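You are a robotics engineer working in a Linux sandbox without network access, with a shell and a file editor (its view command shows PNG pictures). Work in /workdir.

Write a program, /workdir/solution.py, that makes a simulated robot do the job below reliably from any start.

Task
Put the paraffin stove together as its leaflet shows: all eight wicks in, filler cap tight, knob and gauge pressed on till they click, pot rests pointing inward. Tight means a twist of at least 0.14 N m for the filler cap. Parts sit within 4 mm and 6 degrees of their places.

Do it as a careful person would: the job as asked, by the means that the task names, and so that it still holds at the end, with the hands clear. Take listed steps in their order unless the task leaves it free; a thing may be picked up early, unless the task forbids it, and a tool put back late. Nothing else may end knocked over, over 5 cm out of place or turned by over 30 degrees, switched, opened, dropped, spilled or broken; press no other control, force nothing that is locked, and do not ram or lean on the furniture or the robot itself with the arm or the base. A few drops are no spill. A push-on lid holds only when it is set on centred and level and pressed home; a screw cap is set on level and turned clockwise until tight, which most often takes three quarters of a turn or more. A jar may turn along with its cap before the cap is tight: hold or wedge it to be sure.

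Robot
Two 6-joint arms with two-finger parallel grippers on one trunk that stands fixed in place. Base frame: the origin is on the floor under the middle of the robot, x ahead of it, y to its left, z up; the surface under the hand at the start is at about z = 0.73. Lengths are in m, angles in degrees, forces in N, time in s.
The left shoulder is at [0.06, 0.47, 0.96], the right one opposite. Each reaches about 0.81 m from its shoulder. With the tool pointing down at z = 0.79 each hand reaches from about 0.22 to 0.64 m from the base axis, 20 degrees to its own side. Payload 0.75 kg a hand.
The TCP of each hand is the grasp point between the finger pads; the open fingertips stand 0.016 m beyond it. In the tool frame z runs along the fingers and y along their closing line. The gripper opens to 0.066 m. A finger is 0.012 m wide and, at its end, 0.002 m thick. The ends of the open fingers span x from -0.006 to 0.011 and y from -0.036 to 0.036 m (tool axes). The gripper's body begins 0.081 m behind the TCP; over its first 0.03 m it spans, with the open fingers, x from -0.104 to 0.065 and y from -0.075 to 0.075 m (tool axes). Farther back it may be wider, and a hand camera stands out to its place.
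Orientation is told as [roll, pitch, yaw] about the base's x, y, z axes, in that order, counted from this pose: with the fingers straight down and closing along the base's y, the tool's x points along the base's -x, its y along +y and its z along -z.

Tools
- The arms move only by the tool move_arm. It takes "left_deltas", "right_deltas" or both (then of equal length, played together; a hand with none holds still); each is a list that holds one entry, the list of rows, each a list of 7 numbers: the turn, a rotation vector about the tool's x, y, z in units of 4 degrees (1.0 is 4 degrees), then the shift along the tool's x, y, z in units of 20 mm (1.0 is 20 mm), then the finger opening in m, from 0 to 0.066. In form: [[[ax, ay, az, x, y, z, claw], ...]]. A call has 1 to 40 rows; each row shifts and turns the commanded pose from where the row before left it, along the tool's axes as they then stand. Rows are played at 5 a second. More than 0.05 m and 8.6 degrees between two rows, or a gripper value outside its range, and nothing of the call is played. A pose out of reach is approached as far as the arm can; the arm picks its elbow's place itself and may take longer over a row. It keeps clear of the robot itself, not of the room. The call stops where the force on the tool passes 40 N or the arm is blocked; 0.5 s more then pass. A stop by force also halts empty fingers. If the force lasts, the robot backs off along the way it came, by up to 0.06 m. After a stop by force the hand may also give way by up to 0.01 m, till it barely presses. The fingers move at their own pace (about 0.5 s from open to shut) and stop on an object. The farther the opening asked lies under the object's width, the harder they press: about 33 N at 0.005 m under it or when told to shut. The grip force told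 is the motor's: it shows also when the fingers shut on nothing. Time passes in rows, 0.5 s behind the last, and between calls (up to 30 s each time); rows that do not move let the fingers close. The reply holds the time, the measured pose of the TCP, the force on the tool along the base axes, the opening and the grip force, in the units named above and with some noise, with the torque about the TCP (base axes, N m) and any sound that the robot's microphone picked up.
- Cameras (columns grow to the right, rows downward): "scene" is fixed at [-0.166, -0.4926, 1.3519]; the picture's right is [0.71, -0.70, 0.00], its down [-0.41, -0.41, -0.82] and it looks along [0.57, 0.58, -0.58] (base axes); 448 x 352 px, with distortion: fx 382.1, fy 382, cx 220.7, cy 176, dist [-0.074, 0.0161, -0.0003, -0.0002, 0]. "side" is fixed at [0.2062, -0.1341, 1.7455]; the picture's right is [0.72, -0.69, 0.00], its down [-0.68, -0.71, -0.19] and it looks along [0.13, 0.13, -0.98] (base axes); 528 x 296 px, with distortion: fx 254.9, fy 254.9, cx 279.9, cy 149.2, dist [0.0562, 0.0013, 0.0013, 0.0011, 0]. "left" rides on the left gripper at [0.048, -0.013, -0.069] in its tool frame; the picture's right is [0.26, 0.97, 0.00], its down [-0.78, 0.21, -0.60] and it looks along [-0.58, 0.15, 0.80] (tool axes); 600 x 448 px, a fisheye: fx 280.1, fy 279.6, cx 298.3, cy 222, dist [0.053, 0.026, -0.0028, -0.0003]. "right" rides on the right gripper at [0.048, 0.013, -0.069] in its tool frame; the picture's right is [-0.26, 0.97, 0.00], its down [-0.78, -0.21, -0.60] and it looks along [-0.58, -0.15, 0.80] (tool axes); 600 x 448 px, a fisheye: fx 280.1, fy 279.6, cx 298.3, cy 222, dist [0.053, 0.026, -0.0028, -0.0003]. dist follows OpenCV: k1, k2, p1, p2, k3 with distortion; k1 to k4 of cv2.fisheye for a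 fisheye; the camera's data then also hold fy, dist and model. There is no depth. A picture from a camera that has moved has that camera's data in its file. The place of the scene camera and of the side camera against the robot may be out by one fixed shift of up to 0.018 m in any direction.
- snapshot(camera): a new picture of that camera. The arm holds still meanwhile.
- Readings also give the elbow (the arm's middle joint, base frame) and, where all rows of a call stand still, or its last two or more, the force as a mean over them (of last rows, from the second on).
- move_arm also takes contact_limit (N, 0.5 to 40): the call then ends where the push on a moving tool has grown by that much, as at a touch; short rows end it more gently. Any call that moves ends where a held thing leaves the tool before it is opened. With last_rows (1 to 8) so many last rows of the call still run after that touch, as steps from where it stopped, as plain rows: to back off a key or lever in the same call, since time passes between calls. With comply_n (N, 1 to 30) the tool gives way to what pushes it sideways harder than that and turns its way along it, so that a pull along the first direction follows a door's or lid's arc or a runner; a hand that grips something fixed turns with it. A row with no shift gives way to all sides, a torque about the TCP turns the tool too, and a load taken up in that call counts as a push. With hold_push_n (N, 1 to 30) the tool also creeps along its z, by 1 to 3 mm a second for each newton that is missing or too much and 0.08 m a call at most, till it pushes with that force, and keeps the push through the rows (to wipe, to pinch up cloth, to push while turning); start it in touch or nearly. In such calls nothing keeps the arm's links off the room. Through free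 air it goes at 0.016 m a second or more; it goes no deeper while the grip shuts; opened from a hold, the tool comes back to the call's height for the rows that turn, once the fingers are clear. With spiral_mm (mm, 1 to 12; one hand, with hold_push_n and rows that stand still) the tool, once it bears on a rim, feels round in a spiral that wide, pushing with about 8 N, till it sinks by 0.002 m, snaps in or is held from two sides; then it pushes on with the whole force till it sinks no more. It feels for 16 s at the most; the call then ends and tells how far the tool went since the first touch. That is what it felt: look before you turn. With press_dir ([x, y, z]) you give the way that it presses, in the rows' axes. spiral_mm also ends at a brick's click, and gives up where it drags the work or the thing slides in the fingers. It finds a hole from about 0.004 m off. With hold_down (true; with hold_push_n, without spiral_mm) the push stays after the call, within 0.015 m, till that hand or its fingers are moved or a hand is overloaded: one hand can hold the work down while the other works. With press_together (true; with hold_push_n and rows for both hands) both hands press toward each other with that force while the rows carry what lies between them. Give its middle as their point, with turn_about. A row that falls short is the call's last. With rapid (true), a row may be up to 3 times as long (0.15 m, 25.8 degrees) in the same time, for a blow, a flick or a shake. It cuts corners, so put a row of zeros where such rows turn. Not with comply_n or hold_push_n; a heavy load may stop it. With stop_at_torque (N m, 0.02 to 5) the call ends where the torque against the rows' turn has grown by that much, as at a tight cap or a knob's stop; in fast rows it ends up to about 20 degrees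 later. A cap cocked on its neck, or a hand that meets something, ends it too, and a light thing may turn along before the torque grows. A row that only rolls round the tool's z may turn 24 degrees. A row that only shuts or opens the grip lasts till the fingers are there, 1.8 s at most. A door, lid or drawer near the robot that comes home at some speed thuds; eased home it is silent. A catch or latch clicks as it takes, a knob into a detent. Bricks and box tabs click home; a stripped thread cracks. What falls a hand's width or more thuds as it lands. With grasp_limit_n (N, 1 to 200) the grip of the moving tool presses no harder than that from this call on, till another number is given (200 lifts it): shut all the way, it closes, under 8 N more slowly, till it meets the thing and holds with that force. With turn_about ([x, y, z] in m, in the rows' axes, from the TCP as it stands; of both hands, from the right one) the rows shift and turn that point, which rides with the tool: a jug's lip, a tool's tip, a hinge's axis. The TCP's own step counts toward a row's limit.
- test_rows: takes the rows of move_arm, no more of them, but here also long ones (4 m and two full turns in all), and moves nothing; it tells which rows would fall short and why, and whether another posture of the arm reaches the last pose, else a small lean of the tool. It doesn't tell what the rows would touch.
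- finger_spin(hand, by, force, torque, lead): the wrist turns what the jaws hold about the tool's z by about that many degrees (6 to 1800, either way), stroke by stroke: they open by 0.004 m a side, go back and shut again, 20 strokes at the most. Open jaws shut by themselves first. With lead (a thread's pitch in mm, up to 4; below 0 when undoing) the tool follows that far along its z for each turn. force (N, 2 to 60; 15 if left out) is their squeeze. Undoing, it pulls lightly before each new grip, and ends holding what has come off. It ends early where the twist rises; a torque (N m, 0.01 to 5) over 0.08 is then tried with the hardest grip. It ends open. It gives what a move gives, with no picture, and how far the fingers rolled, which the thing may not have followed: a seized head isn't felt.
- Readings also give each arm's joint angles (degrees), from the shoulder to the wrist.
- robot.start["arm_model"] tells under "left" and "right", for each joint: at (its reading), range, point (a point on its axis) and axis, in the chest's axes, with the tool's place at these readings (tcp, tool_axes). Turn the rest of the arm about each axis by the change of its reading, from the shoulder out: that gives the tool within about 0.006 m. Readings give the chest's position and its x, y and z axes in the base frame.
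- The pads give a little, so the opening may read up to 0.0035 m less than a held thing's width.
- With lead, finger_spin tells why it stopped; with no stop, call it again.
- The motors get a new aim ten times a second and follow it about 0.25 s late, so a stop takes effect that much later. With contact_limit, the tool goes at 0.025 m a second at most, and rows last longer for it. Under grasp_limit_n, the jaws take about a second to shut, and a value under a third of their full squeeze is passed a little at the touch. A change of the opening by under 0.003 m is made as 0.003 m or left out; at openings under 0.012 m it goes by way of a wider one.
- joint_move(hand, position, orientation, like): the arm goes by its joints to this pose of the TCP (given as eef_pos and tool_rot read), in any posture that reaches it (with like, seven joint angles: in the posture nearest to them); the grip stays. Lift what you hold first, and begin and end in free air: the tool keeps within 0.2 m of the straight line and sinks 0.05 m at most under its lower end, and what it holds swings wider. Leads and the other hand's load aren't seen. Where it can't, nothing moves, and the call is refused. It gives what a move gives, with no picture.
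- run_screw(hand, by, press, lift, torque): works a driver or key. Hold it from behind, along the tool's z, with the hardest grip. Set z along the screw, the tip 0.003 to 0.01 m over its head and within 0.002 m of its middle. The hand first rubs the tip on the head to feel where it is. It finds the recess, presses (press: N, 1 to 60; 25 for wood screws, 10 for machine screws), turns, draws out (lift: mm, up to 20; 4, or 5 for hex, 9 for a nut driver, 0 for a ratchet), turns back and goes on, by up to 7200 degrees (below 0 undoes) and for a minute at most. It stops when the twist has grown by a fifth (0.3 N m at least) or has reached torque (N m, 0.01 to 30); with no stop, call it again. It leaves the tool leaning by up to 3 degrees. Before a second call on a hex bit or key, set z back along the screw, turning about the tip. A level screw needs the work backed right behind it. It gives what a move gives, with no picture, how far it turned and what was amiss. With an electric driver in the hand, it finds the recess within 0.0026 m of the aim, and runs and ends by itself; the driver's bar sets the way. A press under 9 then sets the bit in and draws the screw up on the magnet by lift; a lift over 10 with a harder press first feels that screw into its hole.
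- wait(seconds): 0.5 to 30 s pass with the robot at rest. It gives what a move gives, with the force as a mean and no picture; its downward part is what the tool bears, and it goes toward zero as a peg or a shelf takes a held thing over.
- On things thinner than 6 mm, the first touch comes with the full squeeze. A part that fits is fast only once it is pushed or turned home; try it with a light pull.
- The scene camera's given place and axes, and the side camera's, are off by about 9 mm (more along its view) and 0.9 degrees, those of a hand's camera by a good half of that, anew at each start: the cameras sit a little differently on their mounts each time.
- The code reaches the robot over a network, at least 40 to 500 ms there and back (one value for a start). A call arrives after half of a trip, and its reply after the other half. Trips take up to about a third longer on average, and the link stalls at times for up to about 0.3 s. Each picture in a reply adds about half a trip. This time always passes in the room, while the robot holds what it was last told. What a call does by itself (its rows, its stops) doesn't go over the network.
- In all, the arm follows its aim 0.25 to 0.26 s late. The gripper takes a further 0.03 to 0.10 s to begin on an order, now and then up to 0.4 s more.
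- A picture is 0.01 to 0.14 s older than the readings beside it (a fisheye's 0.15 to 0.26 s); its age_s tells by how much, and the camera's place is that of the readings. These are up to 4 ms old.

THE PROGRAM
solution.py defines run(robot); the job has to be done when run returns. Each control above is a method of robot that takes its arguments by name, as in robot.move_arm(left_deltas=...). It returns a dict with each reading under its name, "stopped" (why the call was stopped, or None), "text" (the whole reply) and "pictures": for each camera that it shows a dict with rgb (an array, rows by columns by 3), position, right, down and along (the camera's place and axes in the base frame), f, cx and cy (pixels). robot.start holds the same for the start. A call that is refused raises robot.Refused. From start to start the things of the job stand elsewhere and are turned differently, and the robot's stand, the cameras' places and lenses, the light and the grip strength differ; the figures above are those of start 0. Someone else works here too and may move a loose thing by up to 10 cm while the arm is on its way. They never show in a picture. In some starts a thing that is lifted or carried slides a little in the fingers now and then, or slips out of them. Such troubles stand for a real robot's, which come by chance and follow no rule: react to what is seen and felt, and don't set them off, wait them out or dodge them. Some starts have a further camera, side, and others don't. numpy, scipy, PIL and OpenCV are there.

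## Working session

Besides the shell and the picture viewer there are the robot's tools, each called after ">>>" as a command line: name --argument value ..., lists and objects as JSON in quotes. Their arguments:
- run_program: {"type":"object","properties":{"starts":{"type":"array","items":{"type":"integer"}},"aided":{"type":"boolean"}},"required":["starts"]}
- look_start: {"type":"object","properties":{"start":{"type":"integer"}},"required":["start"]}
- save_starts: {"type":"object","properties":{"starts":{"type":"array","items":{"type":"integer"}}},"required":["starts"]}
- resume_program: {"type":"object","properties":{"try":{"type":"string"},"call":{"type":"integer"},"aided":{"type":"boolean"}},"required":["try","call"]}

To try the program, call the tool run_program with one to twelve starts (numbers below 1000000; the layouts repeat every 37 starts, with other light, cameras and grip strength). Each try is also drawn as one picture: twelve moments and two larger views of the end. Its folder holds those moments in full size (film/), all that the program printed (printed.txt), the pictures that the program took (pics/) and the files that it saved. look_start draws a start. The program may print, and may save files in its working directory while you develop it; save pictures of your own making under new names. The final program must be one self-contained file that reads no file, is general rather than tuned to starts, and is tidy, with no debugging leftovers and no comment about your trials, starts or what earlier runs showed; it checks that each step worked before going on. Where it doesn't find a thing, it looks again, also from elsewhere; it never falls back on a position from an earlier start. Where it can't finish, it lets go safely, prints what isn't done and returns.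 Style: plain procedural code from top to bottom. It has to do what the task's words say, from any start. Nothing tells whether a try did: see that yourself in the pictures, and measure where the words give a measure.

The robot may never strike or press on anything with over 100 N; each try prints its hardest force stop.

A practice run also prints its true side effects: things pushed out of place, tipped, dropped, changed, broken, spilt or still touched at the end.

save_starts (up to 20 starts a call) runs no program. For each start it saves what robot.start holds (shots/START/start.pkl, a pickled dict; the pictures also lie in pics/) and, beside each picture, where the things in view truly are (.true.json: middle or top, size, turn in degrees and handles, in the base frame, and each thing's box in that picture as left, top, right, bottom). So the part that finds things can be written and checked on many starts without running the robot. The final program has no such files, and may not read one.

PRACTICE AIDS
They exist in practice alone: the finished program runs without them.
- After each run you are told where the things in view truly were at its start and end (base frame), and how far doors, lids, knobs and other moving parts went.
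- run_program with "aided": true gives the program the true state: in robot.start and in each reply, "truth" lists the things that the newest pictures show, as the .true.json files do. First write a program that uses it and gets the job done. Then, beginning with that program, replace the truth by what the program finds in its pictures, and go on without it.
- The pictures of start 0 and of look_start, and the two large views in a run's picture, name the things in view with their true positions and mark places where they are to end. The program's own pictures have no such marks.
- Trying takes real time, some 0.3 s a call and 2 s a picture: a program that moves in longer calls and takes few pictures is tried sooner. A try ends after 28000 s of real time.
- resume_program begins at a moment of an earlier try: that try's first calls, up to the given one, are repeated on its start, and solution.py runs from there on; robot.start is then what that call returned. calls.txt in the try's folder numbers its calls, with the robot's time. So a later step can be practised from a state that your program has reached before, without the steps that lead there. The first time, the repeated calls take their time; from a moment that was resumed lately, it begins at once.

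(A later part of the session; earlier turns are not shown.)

```bash
cd /workdir; wc -l src/*.py; cat src/10_base.py src/20_camera.py
```

```text
   246 src/10_base.py
   242 src/20_camera.py
   138 src/30_calib.py
   174 src/40_parts.py
   120 src/45_survey.py
   232 src/50_motion.py
    87 src/60_plan.py
   408 src/70_carry.py
   141 src/80_tank.py
   280 src/90_job.py
  2068 total
"""Puts the paraffin stove together with two arms, guided by the hand cameras."""
from types import SimpleNamespace as Record

import cv2
import numpy as np
from scipy import ndimage
from scipy.linalg import block_diag
from scipy.optimize import least_squares, nnls
from scipy.sparse.csgraph import dijkstra
from scipy.spatial.transform import Rotation

# Lengths are in m and angles in degrees. A pose is a 4 x 4 matrix.
TABLE = 0.73
HANDS = ("left", "right")
OTHER = {"left": "right", "right": "left"}
SIDE = {"left": -1, "right": 1}
SHOULDER = {"left": np.array([0.06, 0.47, 0.96]), "right": np.array([0.06, -0.47, 0.96])}
DOWN = np.diag([-1.0, 1.0, -1.0])
FLANGE = np.array([[0.0, 0, 1], [0, 1, 0], [-1, 0, 0]])
JOINT_LOW = np.array([-170, -95, 14, -165, 12, -168])
JOINT_HIGH = np.array([170, 68, 170, 165, 121, 168])
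STIFFNESS = np.array([4.5, 4.5, 7.0, 1.3, 2.6, 0.25])  # N m for each degree
OPEN = 0.066

arms = {}
world = Record(parts=[], racks={}, holes=[], seats=[], tank=None, back=1.0, clicks=0, wanted=None)


class Trouble(Exception):
    """A step did not work out; its caller may try again."""


# ---------------------------------------------------------------- geometry

def turn(axis, angle):
    c, s = np.cos(np.radians(angle)), np.sin(np.radians(angle))
    if axis == "x":
        return np.array([[1, 0, 0], [0, c, -s], [0, s, c]])
    if axis == "y":
        return np.array([[c, 0, s], [0, 1, 0], [-s, 0, c]])
    return np.array([[c, -s, 0], [s, c, 0], [0, 0, 1]])


def pose(rotation=np.eye(3), place=(0, 0, 0)):
    result = np.eye(4)
    result[:3, :3], result[:3, 3] = rotation, place
    return result


def inverse(frame):
    return pose(frame[:3, :3].T, -frame[:3, :3].T @ frame[:3, 3])


def apply(frame, points):
    return np.asarray(points) @ frame[:3, :3].T + frame[:3, 3]


def shifted(frame, x=0.0, y=0.0, z=0.0):
    return pose(place=(x, y, z)) @ frame


def from_vector(vector):
    """The pose for a rotation vector in degrees followed by a shift."""
    return pose(Rotation.from_rotvec(vector[:3], degrees=True).as_matrix(), vector[3:])


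def pivoted(frame, axes, point):
    """A pose turned, in its own frame, about one of its points."""
    return frame @ pose(axes, point - axes @ np.asarray(point, float))


def to_vector(frame):
    return np.r_[Rotation.from_matrix(frame[:3, :3]).as_rotvec(degrees=True), frame[:3, 3]]


def length(vector):
    return np.linalg.norm(vector, axis=-1)


def unit(vector):
    return vector / (length(vector)[..., None] + 1e-12)


def heading(vector):
    return np.degrees(np.arctan2(vector[1], vector[0]))


def wrap(angle, period=360):
    return (angle + period / 2) % period - period / 2


def leaning(bearing, lean, roll=0.0):
    """Tool axes with the fingers tipped from straight down toward a bearing."""
    return turn("z", bearing) @ turn("y", -lean) @ DOWN @ turn("z", roll)


# ---------------------------------------------------------------- the arms

def linkage(hand, joints):
    """The tool's pose, and a point and the axis of each joint."""
    side, shoulder = SIDE[hand], SHOULDER[hand]
    upper = turn("z", side * joints[0]) @ turn("y", joints[1])
    elbow = shoulder + upper @ [0.06, 0, 0.3]
    lower = upper @ turn("y", joints[2] - 90)
    wrist = elbow + 0.3 * lower[:, 0]
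    bent = lower @ turn("x", side * joints[3]) @ turn("y", joints[4])
    tool = pose(bent @ turn("x", side * joints[5]) @ FLANGE, wrist + 0.2 * bent[:, 0])
    axes = [[0, 0, side], upper[:, 1], upper[:, 1], side * lower[:, 0], bent[:, 1], side * bent[:, 0]]
    return tool, np.array([shoulder, shoulder, elbow, wrist, wrist, wrist]), np.array(axes)


def solve_joints(hand, tool):
    """The elbow-up joint angles for a tool pose, or None where the arm is too short."""
    side = SIDE[hand]
    wrist = tool[:3, 3] - 0.2 * tool[:3, 2] - SHOULDER[hand]
    upper, lower, span = np.hypot(0.06, 0.3), 0.3, length(wrist)
    if not 0.05 < span < upper + lower:
        return None
    rise = np.arcsin(wrist[2] / span)
    up = np.degrees(rise + np.arccos((upper ** 2 + span ** 2 - lower ** 2) / (2 * upper * span)))
    fore = np.degrees(rise - np.arccos((lower ** 2 + span ** 2 - upper ** 2) / (2 * lower * span)))
    lift = 90 - up - np.degrees(np.arctan(0.2))
    rest = (turn("z", heading(wrist)) @ turn("y", -fore)).T @ tool[:3, :3] @ FLANGE.T
    swing, bend, roll = np.degrees([np.arctan2(rest[1, 0], -rest[2, 0]), np.arccos(np.clip(rest[0, 0], -1, 1)),
                                    np.arctan2(rest[0, 1], rest[0, 2])])
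    return np.array([side * heading(wrist), lift, 90 - lift - fore, side * swing, bend, side * roll])


def true_tool(hand, joints):
    """Where the tool really is at these readings of the joints."""
    arm = arms[hand]
    return shifted(linkage(hand, joints + arm.offset)[0], *arm.shift)


def tool_now(hand):
    return true_tool(hand, arms[hand].joints)


def joints_for(hand, tool):
    """The readings at which the tool really is at this pose, or None where it is out of reach."""
    arm = arms[hand]
    joints = solve_joints(hand, shifted(tool, *-arm.shift))
    if joints is None:
        return None
    joints = joints - arm.offset
    return joints if np.all((JOINT_LOW < joints) & (joints < JOINT_HIGH)) else None


def take_readings(reply):
    world.clicks += "heard: snap" in reply.get("text", "")
    for hand, arm in arms.items():
        axes = Rotation.from_euler("xyz", reply[hand + "_tool_rot"], degrees=True).as_matrix() @ DOWN
        arm.joints = solve_joints(hand, pose(axes, reply[hand + "_eef_pos"]))
        arm.width = reply[hand + "_grip_width"]
        arm.force = np.array(reply[hand + "_wrist_force"])


def set_up_arms(robot):
    world.robot = robot
    for hand in HANDS:
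        side = SIDE[hand]
        axes = np.array([[-0.256 * side, 0.9667, 0], [-0.776, -0.2056 * side, -0.5963], [-0.5764, -0.1526 * side, 0.8027]])
        mount = pose(Rotation.from_matrix(axes.T).as_matrix(), [0.048, 0.013 * side, -0.069])
        arms[hand] = Record(offset=np.zeros(6), shift=np.zeros(3), mount=mount, grey=np.full(3, 150.0), grip=OPEN, load=None,
                            lag=np.array([[-0.13, -2.55, -0.35, -0.2, -0.1, -0.3], [0.1, -0.5, 0.0, 0.15, 0.05, -0.2]]))
    take_readings(robot.start)
    for hand in HANDS:
        anchor(hand)


def anchor(hand):
    """Makes the commanded pose known exactly, by an absolute move to where the tool is."""
    arm = arms[hand]
    arm.aim, tool = arm.joints, linkage(hand, arm.joints)[0]
    angles = Rotation.from_matrix(tool[:3, :3] @ DOWN).as_euler("xyz", degrees=True)
    try:
        take_readings(world.robot.joint_move(hand=hand, position=tool[:3, 3].tolist(), orientation=angles.tolist(),
                                             like=np.insert(arm.joints, 2, 0).tolist()))
    except world.robot.Refused as refusal:
        LOG("   anchor refused", refusal)  #dev
        pass
    LOG("   anchor", arm.joints - arm.aim)  #dev


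def send(hand, aims, grip=None, **options):
    """Plays a list of commanded joint angles, one row each, and returns the last reply."""
    arm = arms[hand]
    arm.grip = arm.grip if grip is None else float(np.clip(grip, 0, OPEN))
    frames = [linkage(hand, joints)[0] for joints in [arm.aim, *aims]]
    rows = [(to_vector(inverse(a) @ b) / [4, 4, 4, 0.02, 0.02, 0.02]).tolist() + [arm.grip]
            for a, b in zip(frames, frames[1:])]
    arm.aim = aims[-1]
    for first in range(0, len(rows), 40):
        reply = world.robot.move_arm(**{hand + "_deltas": [rows[first:first + 40]]}, **options)
        take_readings(reply)
        if reply["stopped"]:
            anchor(hand)
            break
    return reply


def in_rows(hand, start, corners, step=0.035, angle=7.0):
    """Cuts a path of joint angles into steps that fit into a row."""
    aims = []
    for end in corners:
        frames = [linkage(hand, start + (end - start) * share)[0] for share in np.linspace(0, 1, 6)]
        moves = np.array([to_vector(inverse(a) @ b) for a, b in zip(frames, frames[1:])])
        count = int(np.ceil(5 * max(length(moves[:, :3]).max() / angle, length(moves[:, 3:]).max() / step, 0.1)))
        aims += [start + (end - start) * k / count for k in range(1, count + 1)]
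        start = end
    return aims


def joint_lags(hand, joints):
    """How far each joint stays behind its command when it turns backward and forward."""
    reach = length(linkage(hand, joints)[1][3, :2] - SHOULDER[hand][:2])
    return arms[hand].lag + np.outer([-5.0, -2.5], [0, reach - 0.48, 0, 0, 0, 0])


def follow(hand, corners, step=0.035, grip=None, free=True, **options):
    """Moves through these joint angles, leading each joint by its friction; free moves refine that lead."""
    arm = arms[hand]
    path = in_rows(hand, arm.joints, corners, step)
    aims, way = [], np.zeros(6)
    for before, joints in zip([arm.joints] + path, path):
        change = joints - before
        way = np.where(np.abs(change) * len(path) > [0.02, 0.06, 0.05, 0.1, 0.1, 0.3], np.sign(change), way)
        back, forth = joint_lags(hand, joints)
        aims.append(joints + (forth + back) / 2 + way * (forth - back) / 2)
    aims += [aims[-1] + [0, 0, 0, 0, 0, 1.6]] * free + [aims[-1]] * 3
    reply = send(hand, in_rows(hand, arm.aim, aims, min(2 * step, 0.048), 8.4), grip, **options)
    if free and reply["stopped"]:
        raise Trouble("the %s arm was stopped: %s" % (hand, reply["stopped"]))
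    if free:
        arm.lag += np.clip(0.45 * (path[-1] - arm.joints), -0.3, 0.3) * [way < 0, way > 0]
    return reply


def creep(hand, change):
    """Turns the joints a little further, so gently that they do not overshoot."""
    return send(hand, [arms[hand].aim + change * share for share in (0.25, 0.6, 0.9, 1, 1)])


def set_grip(hand, opening, **options):
    return send(hand, [arms[hand].aim] * 3, opening, **options)


# ---------------------------------------------------------------- pictures

# Colours as lightness, log(red / green) and log(green / blue), against the burner plate's grey.
TINTS = {"brass": ((-0.1, 0.22, 0.85), (2.0, 0.2, 0.38)), "green": ((-0.3, -0.45, 0.2), (1.0, 0.26, 0.25)),
         "red": ((-0.15, 0.85, 0.08), (1.0, 0.4, 0.3)), "white": ((0.45, 0.03, 0.06), (0.4, 0.1, 0.12)),
         "black": ((-0.6, 0.02, -0.03), (0.5, 0.13, 0.16)), "soot": ((-0.75, 0.09, 0.05), (0.4, 0.16, 0.2)),
         "steel": ((-0.28, 0.08, 0.08), (0.5, 0.16, 0.24)), "orange": ((0.2, 0.45, 0.35), (0.7, 0.28, 0.3))}
# Which way the colour changes on crossing an edge into the thing; "any" takes every change.
STEPS = {"any": (0, 0, 0), "dark": (-1, 0, 0), "light": (1, 0, 0), "brass": (0, 0.4, 0.9), "red": (0, 1, 0),
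         "white": (0.7, -0.5, -0.5)}

# A finger's corners in mm: across, out from its pad, and along the tool.
FINGER = np.array([[-2.3, 0, 16], [8.5, 0, 16], [8.5, 2.2, 16], [-2.3, 2.2, 16], [16.7, 4, -25], [16.7, 20, -25],
                   [-16, 4, -25], [-16, 20, -25], [-26, 7, -54], [-26, 24, -54], [19, 6, -40], [19, 25, -40]])
KNUCKLE = np.array([[x, out, z] for out in (6, 30) for x, z in ((19, -37), (28, -48), (29, -58), (19, -64), (-18, -62))])
FINGER_LINES = [((-1.56, 0, 14), (-24.25, 6.33, -48), (-1, 0, 0), 24, 7),
                ((8.88, 2.65, 14), (16.66, 19.82, -25), (0, 1, 0.4), 20, -99),
                ((0, -0.18, 15.42), (7, -0.22, 15.38), (0, 0, 1), 4, 15),
                ((5, 6.27, -56.28), (14, 6.25, -56.28), (0, 0, 1), 6, 38),
                ((7.8, 4.76, -30), (10.07, 5.96, -42), (-1, 0, 0), 6, 38)]


def on_finger(points, width, side):
    return (np.asarray(points) / 1000 + [0, width / 2, 0]) * [1, side, 1]


def project(view, points):
    """Pixels of points given in the camera's frame."""
    radius = length(points[..., :2]) + 1e-12
    angle = np.arctan2(radius, points[..., 2])
    scale = angle * (1 + sum(float(k) * (angle * angle) ** n for n, k in enumerate(view.dist, 1))) / radius
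    return view.centre + view.focal * points[..., :2] * scale[..., None]


def pixels_of(view, points):
    return project(view, apply(inverse(view.camera), points))


def sample(image, pixels):
    """The image's values at pixels of any array shape; zero outside of it."""
    flat = pixels.reshape(-1, 2).astype(np.float32)
    rows = np.resize(flat, (len(flat) // 1000 + 1, 1000, 2))
    values = cv2.remap(image, rows[..., 0], rows[..., 1], cv2.INTER_LINEAR)
    return values.reshape(-1, *image.shape[2:])[:len(flat)].reshape(pixels.shape[:-1] + image.shape[2:])


def filled(view, corners):
    """Which pixels a convex body with these corners covers."""
    between = corners[:, None, None] + np.linspace(0, 0.5, 5)[:, None] * (corners[None, :, None] - corners[:, None, None])
    pixels = pixels_of(view, between.reshape(-1, 3))
    mask = np.zeros(view.rgb.shape[:2], np.uint8)
    return cv2.fillConvexPoly(mask, cv2.convexHull(pixels.round().astype(np.int32)), 1)


def under_fingers(view, tool, width):
    """Which pixels the fingers of a hand cover."""
    return np.any([filled(view, apply(tool, on_finger(corners, width, side))) for side in (-1, 1) for corners in (FINGER, KNUCKLE)], axis=0)


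def refresh(view):
    """Brings a view up to date with the calibration: its place, its colours and what the fingers leave free."""
    arm = arms[view.hand]
    view.tool = true_tool(view.hand, view.joints)
    view.camera = view.tool @ arm.mount
    rgb = view.rgb.astype(np.float32) / arm.grey.astype(np.float32)
    channels = np.float32([[1 / 3, 1, 0], [1 / 3, -1, 1], [1 / 3, 0, -1]])
    view.shades, view.colour = rgb @ channels, np.log(rgb + 0.07) @ channels
    rows, columns = np.indices(view.rgb.shape[:2])
    hidden = np.hypot(columns - view.centre[0], rows - view.centre[1]) > 326
    hidden[[0, -1]] = hidden[:, [0, -1]] = True
    hidden |= under_fingers(view, view.tool, view.width)
    view.free = 1 - cv2.dilate(hidden.astype(np.float32), np.ones((5, 5)))
    return view


def as_view(hand, picture):
    arm = arms[hand]
    return refresh(Record(hand=hand, rgb=picture["rgb"], joints=arm.joints, width=arm.width, dist=picture["dist"],
                          focal=np.array([picture["f"], picture["fy"]]), centre=np.array([picture["cx"], picture["cy"]])))


def snap(hand):
    return as_view(hand, world.robot.snapshot(camera=hand)["pictures"][hand])


def likeness(colour, tint):
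    """From 0 to 1, how much each pixel looks like a tint, given by its name or by its middle and spread."""
    middle, spread = TINTS[tint] if isinstance(tint, str) else tint
    return 1 / (1 + (((colour - np.float32(middle)) / np.float32(spread)) ** 2).sum(axis=-1) ** 2)


# ---------------------------------------------------------------- fitting outlines to pictures
# An outline has a row for each point on an edge: place, direction along, direction outward, colour step.

def arc(middle, radius, step, count, first=0.0, last=360.0, outward=1):
    angles = np.radians(first + (last - first) * (np.arange(count) + 0.5) / count)
    out = np.stack([np.cos(angles), np.sin(angles), 0 * angles], axis=1)
    return np.hstack([middle + radius * out, out @ turn("z", 90).T, outward * out, np.tile(STEPS[step], (count, 1))])


def line(start, end, outward, step, count):
    start, end = np.asarray(start, float), np.asarray(end, float)
    places = start + np.outer((np.arange(count) + 0.5) / count, end - start)
    return np.hstack([places, np.tile([*unit(end - start), *outward, *STEPS[step]], (count, 1))])


def edge_strengths(view, to_camera, outline, reach):
    """For each point: its pixel, its normal, and how strong an edge there is at offsets along that normal."""
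    pixels, along, out = (project(view, apply(to_camera, outline[:, :3] + 1e-4 * step))
                          for step in (0, outline[:, 3:6], outline[:, 6:9]))
    along = unit(along - pixels)
    normals = along[:, ::-1] * [1, -1]
    normals *= np.sign(((out - pixels) * normals).sum(axis=1))[:, None]
    offsets = np.arange(-reach - 2, reach + 2.01, 0.25)
    spots = pixels[:, None] + offsets[:, None] * normals[:, None]
    profile = sum(sample(view.shades, spots + k * along[:, None]) for k in (-1, 0, 1)) / 3
    slope = -4 * ndimage.gaussian_filter1d(profile, 2.5, axis=1, order=1)
    steps = outline[:, None, 9:]
    strength = np.where(steps.any(axis=2), (slope * steps).sum(axis=2), length(slope))
    seen = ndimage.minimum_filter1d(sample(view.free, spots), 9, axis=1) > 0.5
    return pixels, normals, offsets[8:-8], (strength * seen)[:, 8:-8], seen[:, len(offsets) // 2]


def edge_misses(view, to_camera, outline, reach, near):
    """How far each visible point lies from the strongest edge by it, and how that changes with its pose.

    The unit is a pixel, or for points nearer than near what a pixel would cover there.
    """
    pixels, normals, offsets, strength, seen = edge_strengths(view, to_camera, outline, reach)
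    best = np.clip((strength * (1 - 0.4 * (offsets / reach) ** 2)).argmax(axis=1), 1, len(offsets) - 2)
    before, peak, after = (strength[np.arange(len(best)), best + k] for k in (-1, 0, 1))
    found = (peak > 0.018) & (peak > 0.97 * np.maximum(before, after))
    misses = offsets[best] + np.clip(0.125 * (before - after) / np.minimum(before - 2 * peak + after, -1e-9), -0.3, 0.3)
    nudges = np.diag([0.01] * 3 + [1e-5] * 3)
    slopes = [((project(view, apply(to_camera @ from_vector(nudge), outline[:, :3])) - pixels) * normals).sum(axis=1)
              / nudge.sum() for nudge in nudges]
    scale = np.maximum(near / length(apply(to_camera, outline[:, :3])), 1)
    return (misses / scale)[found], (slopes / scale).T[found], np.count_nonzero(seen | found)


def fit_outline(views, outline_from, guess, spread, reaches=(6, 5, 4, 3, 2, 1.5), start=None, pivot=(0, 0, 0), rough=False):
    """The pose near the guess at which a thing's outline lies on the edges in these views.

    spread gives the doubt about the guess: three turns about the pivot and three shifts, along the thing's own axes.
    A rough outline may be a little too large or too small, and is trusted less where the camera is near.
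    Returns the pose, the share of the visible points that lie on an edge, their number and what they tell.
    """
    lever = np.eye(6)
    lever[3:, :3] = np.radians(np.cross(np.eye(3), pivot)).T
    frame, prior = guess if start is None else start, block_diag(lever.T @ np.diag(1 / np.square(spread)) @ lever, 3 if rough else 1e6)
    for reach in reaches:
        found = []
        for view in views:
            to_camera = inverse(view.camera) @ frame
            found.append(edge_misses(view, to_camera, outline_from(inverse(to_camera)[:3, 3], view), reach, 0.17 * rough))
        misses, slopes = (np.concatenate([each[k] for each in found]) for k in (0, 1))
        slopes, gone, change = np.c_[slopes, np.ones(len(slopes))], np.r_[to_vector(inverse(guess) @ frame), 0], np.zeros(7)
        for width in (1.0, 0.5, 0.3, 0.2, 0.2, 0.2):
            weights = 4 / (1 + ((misses - slopes @ change) / (width * reach)) ** 2)
            told = slopes.T @ (slopes * weights[:, None])
            change = np.linalg.solve(told + prior, slopes.T @ (weights * misses) - prior @ gone)
        frame = frame @ from_vector(change[:6])
    count = np.count_nonzero(np.abs(misses - slopes @ change) < 0.7)
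    return Record(pose=frame, share=count / max(sum(each[2] for each in found), 1), count=count, told=told[:6, :6])


def best_of(views, outline_from, frames):
    """Of several poses, the one whose outline lies on the strongest edges."""
    totals = np.zeros(len(frames))
    for view in views:
        outline = outline_from(apply(inverse(frames[len(frames) // 2]), view.camera[:3, 3]), view)
        to_cameras = inverse(view.camera) @ np.array(frames)
        pixels, out = (project(view, np.einsum("fij,pj->fpi", to_cameras[:, :3, :3], outline[:, :3] + 1e-4 * step)
                               + to_cameras[:, None, :3, 3]) for step in (0, outline[:, 6:9]))
        soft, across = cv2.GaussianBlur(view.shades, (0, 0), 1.2), 2.5 * unit(out - pixels)
        change = sample(soft, pixels - across) - sample(soft, pixels + across)
        steps = outline[:, 9:]
        strength = np.where(steps.any(axis=1), (change * steps).sum(axis=2), length(change))
        totals += (np.clip(strength, 0, 0.4) * sample(view.free, pixels)).sum(axis=1)
    return frames[totals.argmax()]


def grid(*axes):
    return np.stack(np.meshgrid(*axes, indexing="ij"), axis=-1).reshape(-1, len(axes))


# ---------------------------------------------------------------- searching level planes

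CELL = 0.002


def axes_round(middle, half):
    return [np.arange(m - h, m + h, CELL) for m, h in zip(middle[:2], np.broadcast_to(half, 2))]


def from_above(view, image, xs, ys, height):
    """An image of a view laid out on a level plane, and how well the view sees each spot: best from straight above."""
    spots = apply(inverse(view.camera), grid(xs, ys, [height]).reshape(len(xs), len(ys), 3)).astype(np.float32)
    pixels = project(view, spots)
    steep = np.float32(view.camera[2, 3] - height) / length(spots)
    return sample(image, pixels), sample(view.free, pixels) * ((steep > 0.53) & (spots[..., 2] > 0)) * steep ** 4


def stamp(spots, radius):
    """A filter kernel that takes the mean over discs round these spots."""
    size = int(np.ceil((np.abs(spots[:, :2]).max() + radius) / CELL))
    cells = grid(*[np.arange(-size, size + 1) * CELL] * 2)
    inside = np.clip((radius - length(cells[:, None] - spots[:, :2]).min(axis=1)) / CELL + 0.5, 0, 1)
    return (inside / inside.sum()).reshape(2 * size + 1, -1).astype(np.float32)


def filtered(image, kernel):
    return cv2.filter2D(image.astype(np.float32), -1, kernel.astype(np.float32), borderType=cv2.BORDER_CONSTANT)


def peaks(match, xs, ys, count=1):
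    """The highest peaks of a map, each with its place on the table."""
    rows, columns = np.nonzero(match == ndimage.maximum_filter(match, 7))
    return [(match[rows[k], columns[k]], np.array([xs[rows[k]], ys[columns[k]], TABLE]))
            for k in np.argsort(-match[rows, columns])[:count]]


def ring_match(views, xs, ys, radius, height):
    """How well the edges in these views agree on a level circle round each spot of a plane."""
    edges, seen = 0, 0.2
    for view in views:
        shades, free = from_above(view, view.shades, xs, ys, height)
        slope = np.gradient(shades, axis=0) + 1j * np.gradient(shades, axis=1)
        doubled = (slope ** 2).sum(axis=2)
        edges, seen = edges + free * doubled / (np.abs(doubled) + 0.004), seen + free
    steps = np.arange(-round(radius / CELL) - 1, round(radius / CELL) + 2) * CELL
    spots = steps[:, None] + 1j * steps
    ring = np.clip(1 - np.abs(np.abs(spots) - radius) / CELL, 0, 1)
    ring = ring * np.exp(2j * np.angle(spots)) / ring.sum()
    return filtered(edges.real / seen, ring.real) + filtered(edges.imag / seen, ring.imag)


def mean_likeness(views, tint, xs, ys, height):
    """How much each spot of a plane looks like a tint in all the views that see it."""
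    maps, seen = np.array([from_above(view, likeness(view.colour, tint), xs, ys, height) for view in views]).swapaxes(0, 1)
    return ((np.sqrt(np.maximum(maps, 0)) * seen).sum(axis=0) / (seen.sum(axis=0) + 0.1)) ** 2
```

```bash
cd /workdir; cat src/70_carry.py
```

```text
# ---------------------------------------------------------------- measuring parts and the tank

def hides(part, view, points):
    """Which points a part hides from a view, with a little to spare."""
    back = inverse(view.tool @ arms[view.hand].held if part.held else part.pose)
    points, eye = apply(back, points), apply(back, view.camera[:3, 3])
    if part.kind == "pot rest":
        return through_box(points, eye, *POST + [[-0.002], [0.002]]) | through_box(points, eye, *BAR + [[-0.002], [0.002]])
    shape = SHAPES[part.kind]
    return behind(points, eye, shape.radius + 0.001, -0.002, shape.height + 0.001, (shape.radius - 0.004) * shape.hollow)


def in_sight(outline_from, frame, *own):
    """The outline of a thing at about this pose without what other parts and the burner hide."""
    def visible_from(eye, view):
        outline = outline_from(eye, view)
        points = apply(frame, outline[:, :3])
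        hidden = behind(apply(inverse(world.tank), points), apply(inverse(world.tank), view.camera[:3, 3]), 0.063, 0.085, 0.09)
        for part in world.parts:
            if not any(part is other for other in own) and (not part.held or arms[view.hand].load is part):
                hidden |= hides(part, view, points)
        return outline[~hidden]

    return visible_from


def outline_for(part, frame, sunk=0.0):
    def outline_from(eye, view):
        outline = (rest_outline(sunk) if part.kind == "pot rest" else round_outline(part.kind))(eye, view)
        return outline[outline[:, 2] >= sunk - 1e-6]

    return in_sight(outline_from, frame, part)


def stove_outline(eye, view):
    """The edges of the tank and of the larger parts that are on it, in the tank's frame."""
    edges = [in_sight(tank_outline, world.tank)(eye, view)]
    for part in world.parts:
        if part.fitted and part.kind not in RACKS:
            place = apply(inverse(world.tank), part.pose[:3, 3])
            outline = outline_for(part, world.tank @ pose(place=place), 0.01 * SHAPES[part.kind].hollow)(eye - place, view)
            edges.append(outline + np.pad(place, (0, 9)))
    return np.concatenate(edges)


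def upright(frame):
    return pose(turn("z", heading(frame[:, 0])), at_height(frame[:, 3], TABLE))


def move_along(holes, change):
    """Notes that these holes have moved, with what stands in them."""
    for hole in holes:
        hole.pose = change @ hole.pose
        for part in world.parts:
            if part.hole is hole and not part.held:
                part.pose = change @ part.pose


def move_tank(frame):
    move_along(world.seats, frame @ inverse(world.tank))
    world.tank = frame


def move_rack(kind, frame):
    move_along([hole for hole in world.holes if hole.kind == kind], frame @ inverse(world.racks[kind]))
    world.racks[kind] = frame


def check_tank(views, pivot=(0, 0, 0)):
    """Refines the tank's pose from views; tells whether it was seen about where it should be, or turned about a pivot."""
    spread = [0.01, 0.01, 1.5, 0.003, 0.003, 0.0003]
    fit = fit_outline(views, stove_outline, world.tank, spread)
    if fit.share < 0.65:
        steps = np.arange(-0.012, 0.0121, 0.002)
        start = best_of(views, stove_outline, [shifted(pivoted(world.tank, turn("z", yaw), pivot), x, y)
                                               for yaw, x, y in grid(np.arange(-12, 13, 2), steps, steps)])
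        other = fit_outline(views, stove_outline, start, spread)
        fit = other if other.count > 1.15 * fit.count + 5 else fit
    LOG("   tank %.2f/%d" % (fit.share, fit.count), to_vector(inverse(world.tank) @ fit.pose)[2:] * [1, 1e3, 1e3, 1e3])  #dev
    SHOW(views[-1], fit.pose, stove_outline, "tank")  #dev
    if fit.share < 0.5 or fit.count < (12 if fit.share > 0.75 else 25):
        return False
    move_tank(upright(fit.pose))
    return True


def fit_part(part, views, guess, spread, pivot, starts, tag):
    """The best fit of a part's outline from several first poses; None where it is not seen."""
    sunk = part.hole.depth + 0.002 if part.hole and not part.held and height_of(part.kind) > 0.03 else 0.0
    outline_from = outline_for(part, guess, sunk)
    firsts = [(best_of(views, outline_from, starts), (4, 3, 2, 2)), (guess, (6, 4, 3, 2, 2)), (guess, (14, 10, 8, 6, 4, 3, 2, 2))]
    fit = max((fit_outline(views, outline_from, guess, spread, reaches, start, pivot, True) for start, reaches in firsts),
              key=lambda fit: fit.count * fit.share - 200 * length(apply(fit.pose - guess, pivot)))
    LOG("   %s %s %.2f/%d" % (tag, part.kind, fit.share, fit.count), to_vector(inverse(guess) @ fit.pose) * [1, 1, 1, 1e3, 1e3, 1e3], TRUTH(part.kind, fit.pose))  #dev
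    SHOW(views[-1], fit.pose, outline_from, tag)  #dev
    part.share = fit.share
    return fit.pose if (fit.share > 0.42 and fit.count > 50 if part.kind == "pot rest" else fit.share > 0.5 and fit.count > 8) else None


def check_part(part, views):
    """Refines a standing part's pose from views; tells whether it was seen about where it should be."""
    hole = part.hole
    if not views:
        return False
    if hole and hole.on_tank:
        check_tank(views)
        return check_seat(part, views) is not None
    tilt = 1.5 if hole else 0.01
    spread = [tilt, tilt, 4 if part.kind == "pot rest" else 0.01, 0.003, 0.003, 0.0002 if hole else 0.0004]
    if part.kind == "pot rest" and not hole:
        spread = [5, 5, 5, 0.005, 0.005, 0.005]
    steps = np.arange(-0.012, 0.0121, 0.001)
    found = fit_part(part, views, part.pose, spread, (0, 0, hole.depth if hole else 0),
                     [shifted(part.pose, x, y) for x, y in grid(steps, steps)], "part")
    if found is None:
        return False
    if hole:
        taken = [other.hole for other in world.parts if other.kind == part.kind and other.hole and not other.hole.on_tank]
        move_along(taken, shifted(np.eye(4), *apply(found - part.pose, [0, 0, hole.depth])[:2]))
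    part.pose = found
    return True


def check_seat(part, views):
    """Measures a part that is in a seat; tells whether it sits right, and None where it is not seen."""
    seat = part.hole
    guess = at_rest(seat, seat.pose if part.kind == "pot rest" else spun_like(part.kind, seat.pose, part.pose))
    spread = [2, 2, 4 if part.kind == "pot rest" else 0.01, seat.play, seat.play, 0.004]
    found = fit_part(part, views, guess, spread, (0, 0, seat.depth),
                     [shifted(guess, z=high) for high in np.arange(0, seat.depth + 0.003, 0.001)], "seat")
    miss = None if found is None else to_vector(inverse(guess) @ found)
    if found is None or miss[5] < -0.004 or (part.kind == "pot rest" and length(miss[3:5]) > 0.006):
        return None
    part.pose = found
    return length(miss[:2]) < 4 and abs(miss[2]) < 5 and length(miss[3:5]) < 0.0035 and miss[5] < 0.003


def top_of(part):
    return apply(part.pose, [0, 0, height_of(part.kind) - 0.01])


def views_round(hand, part):
    """Pictures of a part from several sides."""
    views = []
    for way in ((-60, 70, 15), (0, 0, 0), (60, -70, 15)):
        tool = viewing_pose(hand, top_of(part), 0.19, *way)
        if tool is not None and clearance(hand, joints_for(hand, tool), OPEN, solids()) > 0.01:
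            travel(hand, tool, OPEN)
            views.append(snap(hand))
    return views


def inspect(hand, part):
    """Looks at a part in its seat from several sides; tells whether it sits right, and None where it is not seen."""
    views = views_round(hand, part)
    return check_seat(part, views) if views and check_tank(views) else None


def watching_pose(hand):
    """The pose from which a hand's camera tells best where the foot of the other hand's pot rest is."""
    holder, heights = OTHER[hand], np.linspace(0, BAR[1, 2], 16)
    post = apply(tool_now(holder) @ arms[holder].held, grid([0], [0], heights))
    screens, obstacles = (np.concatenate([solids(), arm_solids(holder, spare)]) for spare in (0, 0.035))
    options = []
    for way in grid([0.18, 0.24, 0.31, 0.4], [0], range(-60, 61, 20), [15, 30, 45]):
        tool = viewing_pose(hand, post[8], *way)
        if tool is not None and clearance(hand, joints_for(hand, tool), OPEN, obstacles) > 0.015:
            rays = (tool @ arms[hand].mount)[:3, 3] - post
            samples = post[:, None] + np.arange(0.025, 0.18, 0.006)[:, None] * unit(rays)[:, None]
            seen = heights[gaps(np.pad(samples, [(0, 0), (0, 0), (0, 1)]), screens).min(axis=(1, 2)) > 0.003]
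            terms = np.c_[np.ones(len(seen)), seen]
            doubt = np.sqrt(np.linalg.inv(terms.T @ terms + np.diag([1e-3, 1e-5]))[0, 0]) * length(rays[8])
            options.append((doubt / abs(unit(rays[8]) @ tool_now(holder)[:3, 1]), tool))
    if not options:
        raise Trouble("the %s hand gets no view of the pot rest" % hand)
    LOG("   watch", len(options), "%.2f" % min(o[0] for o in options))  #dev
    return min(options, key=lambda each: each[0])[1]


def watch(hand):
    """A picture of the other hand's load, with that hand blotted out."""
    view, holder = snap(hand), arms[OTHER[hand]]
    hidden = under_fingers(view, tool_now(OTHER[hand]), holder.width).astype(np.float32)
    spheres = arm_spheres(OTHER[hand], holder.joints, holder.width, False)
    for *place, radius in spheres[spheres[:, 3] > 0]:
        size = view.focal[0] * radius / length(place - view.camera[:3, 3])
        cv2.circle(hidden, pixels_of(view, np.array(place)).round().astype(int).tolist(), int(size), 1, -1)
    view.free *= 1 - cv2.dilate(hidden, np.ones((7, 7)))
    return view


def check_load(hand, views, watched):
    """Refines how the load sits in the fingers; tells whether it was seen.

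    It goes by what stays the same in the hand's own views, and by those of the other hand.
    """
    arm = arms[hand]
    view = refresh(Record(**{**vars(views[-1]), "rgb": np.median([view.rgb for view in views], axis=0).astype(np.uint8)}))
    pinch, guess = apply(inverse(arm.held), PINCH), view.tool @ arm.held
    drops, spread = np.arange(-0.003, 0.0121, 0.001), [3, 3, 2, 0.0005, 0.0005, 0.0015]
    if arm.load.kind == "wick":
        drops, spread[5] = [0], 0.0002
    if arm.load.kind == "pot rest":
        closing = np.abs(arm.held[1, :3]) > 0.7
        drops, spread = np.arange(-0.004, 0.021, 0.001), np.r_[np.where(closing, 3, 0.03), np.where(closing, 0.00005, 0.0015)]
    starts = [shifted(pivoted(view.tool, turn("y", angle), PINCH) @ arm.held, z=-drop) for angle, drop in grid(np.arange(-24, 25, 0.5), drops)]
    found = fit_part(arm.load, [view] + watched, guess, spread, pinch, starts, "load")
    if found is not None:
        arm.held = inverse(view.tool) @ found
    return found is not None


# ---------------------------------------------------------------- picking up and setting down

# Where to try for a hole, in steps of a lattice; a load is less sure across the fingers' closing line than along it.
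PECKS = np.array(sorted(((x + y / 2, 0.87 * y) for x, y in grid(range(-6, 7), range(-3, 4))), key=lambda spot: np.hypot(0.6 * spot[0], spot[1])))


def on_table(frame):
    return Record(pose=frame, depth=0.0, rise=0.01, tilt=0, play=0.005, spin=360, on_tank=False, misses=0)


def station_of(part):
    station = Record(**{**vars(part.hole), "pose": part.pose, "spin": 360}) if part.hole else on_table(part.pose)
    station.rise += 0.035 * (part.kind == "pot rest" and not part.hole)
    return station


def spun_like(kind, frame, other):
    """A part's pose turned about its own axis to face like another pose; a pot rest turns by quarters."""
    angle = heading((inverse(frame) @ other)[:, 0])
    return frame @ pose(turn("z", angle - wrap(angle, 90) * (kind == "pot rest")))


def close_in(hand, tool, last):
    """Brings the open fingers to a pose; they are lined up before the last stretch."""
    slide(hand, backed(tool, last + 0.015), backed(tool, last), step=0.008)
    settle(hand, backed(tool, last), [PINCH], 0.002)
    slide(hand, tool, step=0.008, free=False)


def gripping(hand):
    """Whether the fingers stand as far apart as the hold on their load asks."""
    arm = arms[hand]
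    return max(arm.hold.width - 0.005, 0.0006) < arm.width < arm.hold.width + 0.003


def as_held(hand):
    return Record(tool=inverse(arms[hand].held), opening=arms[hand].hold.opening)


def stance_at(hand, kind, hold, station, rows):
    """How to turn a part at a station for a hold, with room to spare if that can be had."""
    for margin in (True, False):
        stance = best_stance(hand, kind, hold, station, rows, margin)[1]
        if stance is not None:
            return stance
    raise Trouble("the %s hand does not get at the %s's place" % (hand, kind))


def pick(part, hand, hold):
    arm = arms[hand]
    views = views_round(hand, part) if part.kind == "pot rest" else []
    if views and not check_part(part, views):
        raise Trouble("the pot rest is not where it was")
    stance = stance_at(hand, part.kind, hold, station_of(part), solids(part))
    travel(hand, backed(stance @ hold.tool, 0.045), hold.opening)
    if not check_part(part, views + [snap(hand)]):
        raise Trouble("the %s is not where it was" % part.kind)
    part.pose = spun_like(part.kind, part.pose, stance)
    tool = part.pose @ hold.tool
    close_in(hand, tool, 0.02)
    miss = to_vector(inverse(tool_now(hand)) @ tool)
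    LOG("   at grasp", miss * [1, 1, 1, 1e3, 1e3, 1e3])  #dev
    arm.hold, arm.held = hold, from_vector(miss * [0, 1, 0, 1, 0, 1]) @ inverse(hold.tool)
    set_grip(hand, 0)
    LOG("   width %.4f" % arm.width)  #dev
    if not gripping(hand):
        raise Trouble("the fingers missed the %s" % part.kind)
    part.held, part.fitted, arm.load = True, False, part
    slide(hand, shifted(tool_now(hand), z=station_of(part).rise + 0.015), step=0.01)
    LOG("   lifted, width %.4f" % arm.width)  #dev


def line_up(hand, station, stance):
    """Looks at the load over a station, a slender one against several backgrounds; returns the tool's pose at the seat."""
    arm = arms[hand]
    above, views = shifted(stance @ inverse(arm.held), z=station.rise + 0.01), []
    asides = [shifted(above, *0.015 * turn("z", bearing)[:2, 0], 0.008) for bearing in (0, 180, 90, 270, 45, 225, 135, 315)]
    asides = [tool for tool in asides if arm.load.kind in RACKS and joints_for(hand, tool) is not None
              and clearance(hand, joints_for(hand, tool), arm.width, solids(), True) > 0.005]
    for tool in asides[:2] + [above]:
        slide(hand, tool)
        views.append(snap(hand))
    watched = [watch(OTHER[hand])] if arm.load.kind == "pot rest" and station.depth else []
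    if not (check_load(hand, views if len(views) > 2 else views[-1:], watched) or gripping(hand)):
        raise Trouble("the %s is not in the hand" % arm.load.kind)
    seen = not station.on_tank or check_tank(views + watched) or (watched and check_tank(watched))
    if not seen and arm.load.kind not in ("outer sleeve", "heat shield"):
        raise Trouble("the tank is not where it was")
    return spun_like(arm.load.kind, station.pose, stance) @ inverse(arm.held)


def lower(hand, tool, station):
    """Lowers the load in small steps along the upright through a pose till it is there or bears on something.

    No joint turns back meanwhile, so that their friction stays the same. Returns how high the load stays.
    """
    arm = arms[hand]
    foot, mouth = arm.held[:3, 3], station.depth
    slide(hand, shifted(tool, z=mouth + 0.012), shifted(tool, z=mouth + 0.006), step=0.005, free=False)
    miss, forces, firm = apply(tool_now(hand) - tool, foot), [arm.force[2]], 7 if arm.load.kind == "pot rest" else 4.5
    for step in range(50):
        high, deep = miss[2], miss[2] < mouth - 0.008 or not mouth
        askew = step < 10 and high > mouth + 0.001 and length(miss[:2]) > 0.5 * station.play
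        drop = min(0.004, high) if deep else 0.0005 if askew else 0.0015
        weights = 1 / np.array([0.001 if deep else 0.0003] * 2 + [0.001, 0.6, 0.6, 2])
        moves = joint_moves(hand, foot)
        way = np.sign(np.linalg.solve(moves, [0, 0, -1, 0, 0, 0]))
        wanted = np.r_[-miss[:2], -drop, to_vector(tool @ inverse(tool_now(hand)))[:3]]
        creep(hand, way * nnls(weights[:, None] * moves * way, weights * wanted)[0])
        miss = apply(tool_now(hand) - tool, foot)
        LOG("      step", miss * 1000, arm.force)  #dev
        if miss[2] < 0.001 or (high - miss[2] < drop / 2 and arm.force[2] > np.median(forces[:6]) + firm):
            break
        forces.append(arm.force[2])
    LOG("   lowered in %d" % step, miss * 1000, "mouth %.1f" % (mouth * 1000), arm.force)  #dev
    return miss[2]


def find_way_in(hand, station, stance):
    """Tries for the hole where it is seen and then round about; tells whether the load went in."""
    arm = arms[hand]
    enough = min(station.depth / 2, 0.012) + 0.008 * (arm.load.kind == "pot rest")
    for tries in (3, 11, 23):
        tool, touches = line_up(hand, station, stance), []
        for peck in PECKS[:tries] @ turn("z", heading(tool[:, 1]) - 90)[:2, :2].T:
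            touches.append(lower(hand, shifted(tool, *1.6 * station.play * peck), station) - station.depth)
            if not station.depth or touches[-1] < -enough:
                return True
            slide(hand, shifted(tool_now(hand), z=0.005 - min(touches[-1], 0)), free=False)
            if touches[-1] < -0.008:
                break
        arm.held = arm.held @ pose(place=(0, 0, -np.clip(np.median(touches), -0.003, 0.008)))
        slide(hand, shifted(tool_now(hand), z=station.rise - station.depth + 0.01))
    return False


def press_on(hand, clicks):
    """Presses the load ever harder until one more click is heard."""
    for force in (8, 14, 20, 25, 30, 34, 37, 37):
        if world.clicks > clicks or press(hand, force)["stopped"]:
            break
        LOG("   press", force, arms[hand].force, in_tank(hand))  #dev
    for force in (5, 0):
        press(hand, force)


def let_go(hand, station):
    arm = arms[hand]
    part = arm.load
    set_grip(hand, arm.hold.opening)
    part.pose = at_rest(station, spun_like(part.kind, station.pose, tool_now(hand) @ arm.held))
    part.hole, part.held, arm.load = station if station.depth else None, False, None
    slide(hand, backed(tool_now(hand), 0.045), step=0.01)


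def put(hand, station):
    """Sets the load into a station; tells whether it is seen, or heard, to sit right there."""
    arm = arms[hand]
    part, clicks = arm.load, world.clicks
    snaps = station.on_tank and part.kind in ("gauge", "knob")
    stance = stance_at(hand, part.kind, as_held(hand), station, solids())
    travel(hand, shifted(stance @ inverse(arm.held), z=station.rise + 0.015), last=0.015)
    if part.kind == "pot rest" and station.depth:
        travel(OTHER[hand], watching_pose(OTHER[hand]), OPEN)
    if not find_way_in(hand, station, stance):
        station.misses += 1
        raise Trouble("the %s does not go in" % part.kind)
    if snaps:
        press_on(hand, clicks)
    let_go(hand, station)
    views = views_round(hand, part) if part.kind == "pot rest" else [snap(hand)]
    if not station.on_tank:
        return check_part(part, views)
    check_tank(views)
    seated = check_seat(part, views)
    if snaps:
        return world.clicks > clicks
    if not seated:
        seated = inspect(hand, part)
    if seated is None:
        raise Trouble("the %s is not seen in its seat" % part.kind)
    return seated


def hop(part, way):
    """Takes a part over the first stretch of its way; tells whether it sits right there."""
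    LOG("hop", part.kind, way.hand, "cost %.1f" % way.cost, way.hold.point, "lean %.0f" % np.degrees(np.arccos(-way.hold.tool[2, 2])), "from", part.pose[:2, 3], "to", way.station.pose[:2, 3], "goal", way.goal.pose[:2, 3])  #dev
    part.mishaps.append((way.hand, way.number))
    world.wanted = part
    pick(part, way.hand, way.hold)
    right = put(way.hand, way.station)
    if right:
        part.mishaps.pop()
    return right
```

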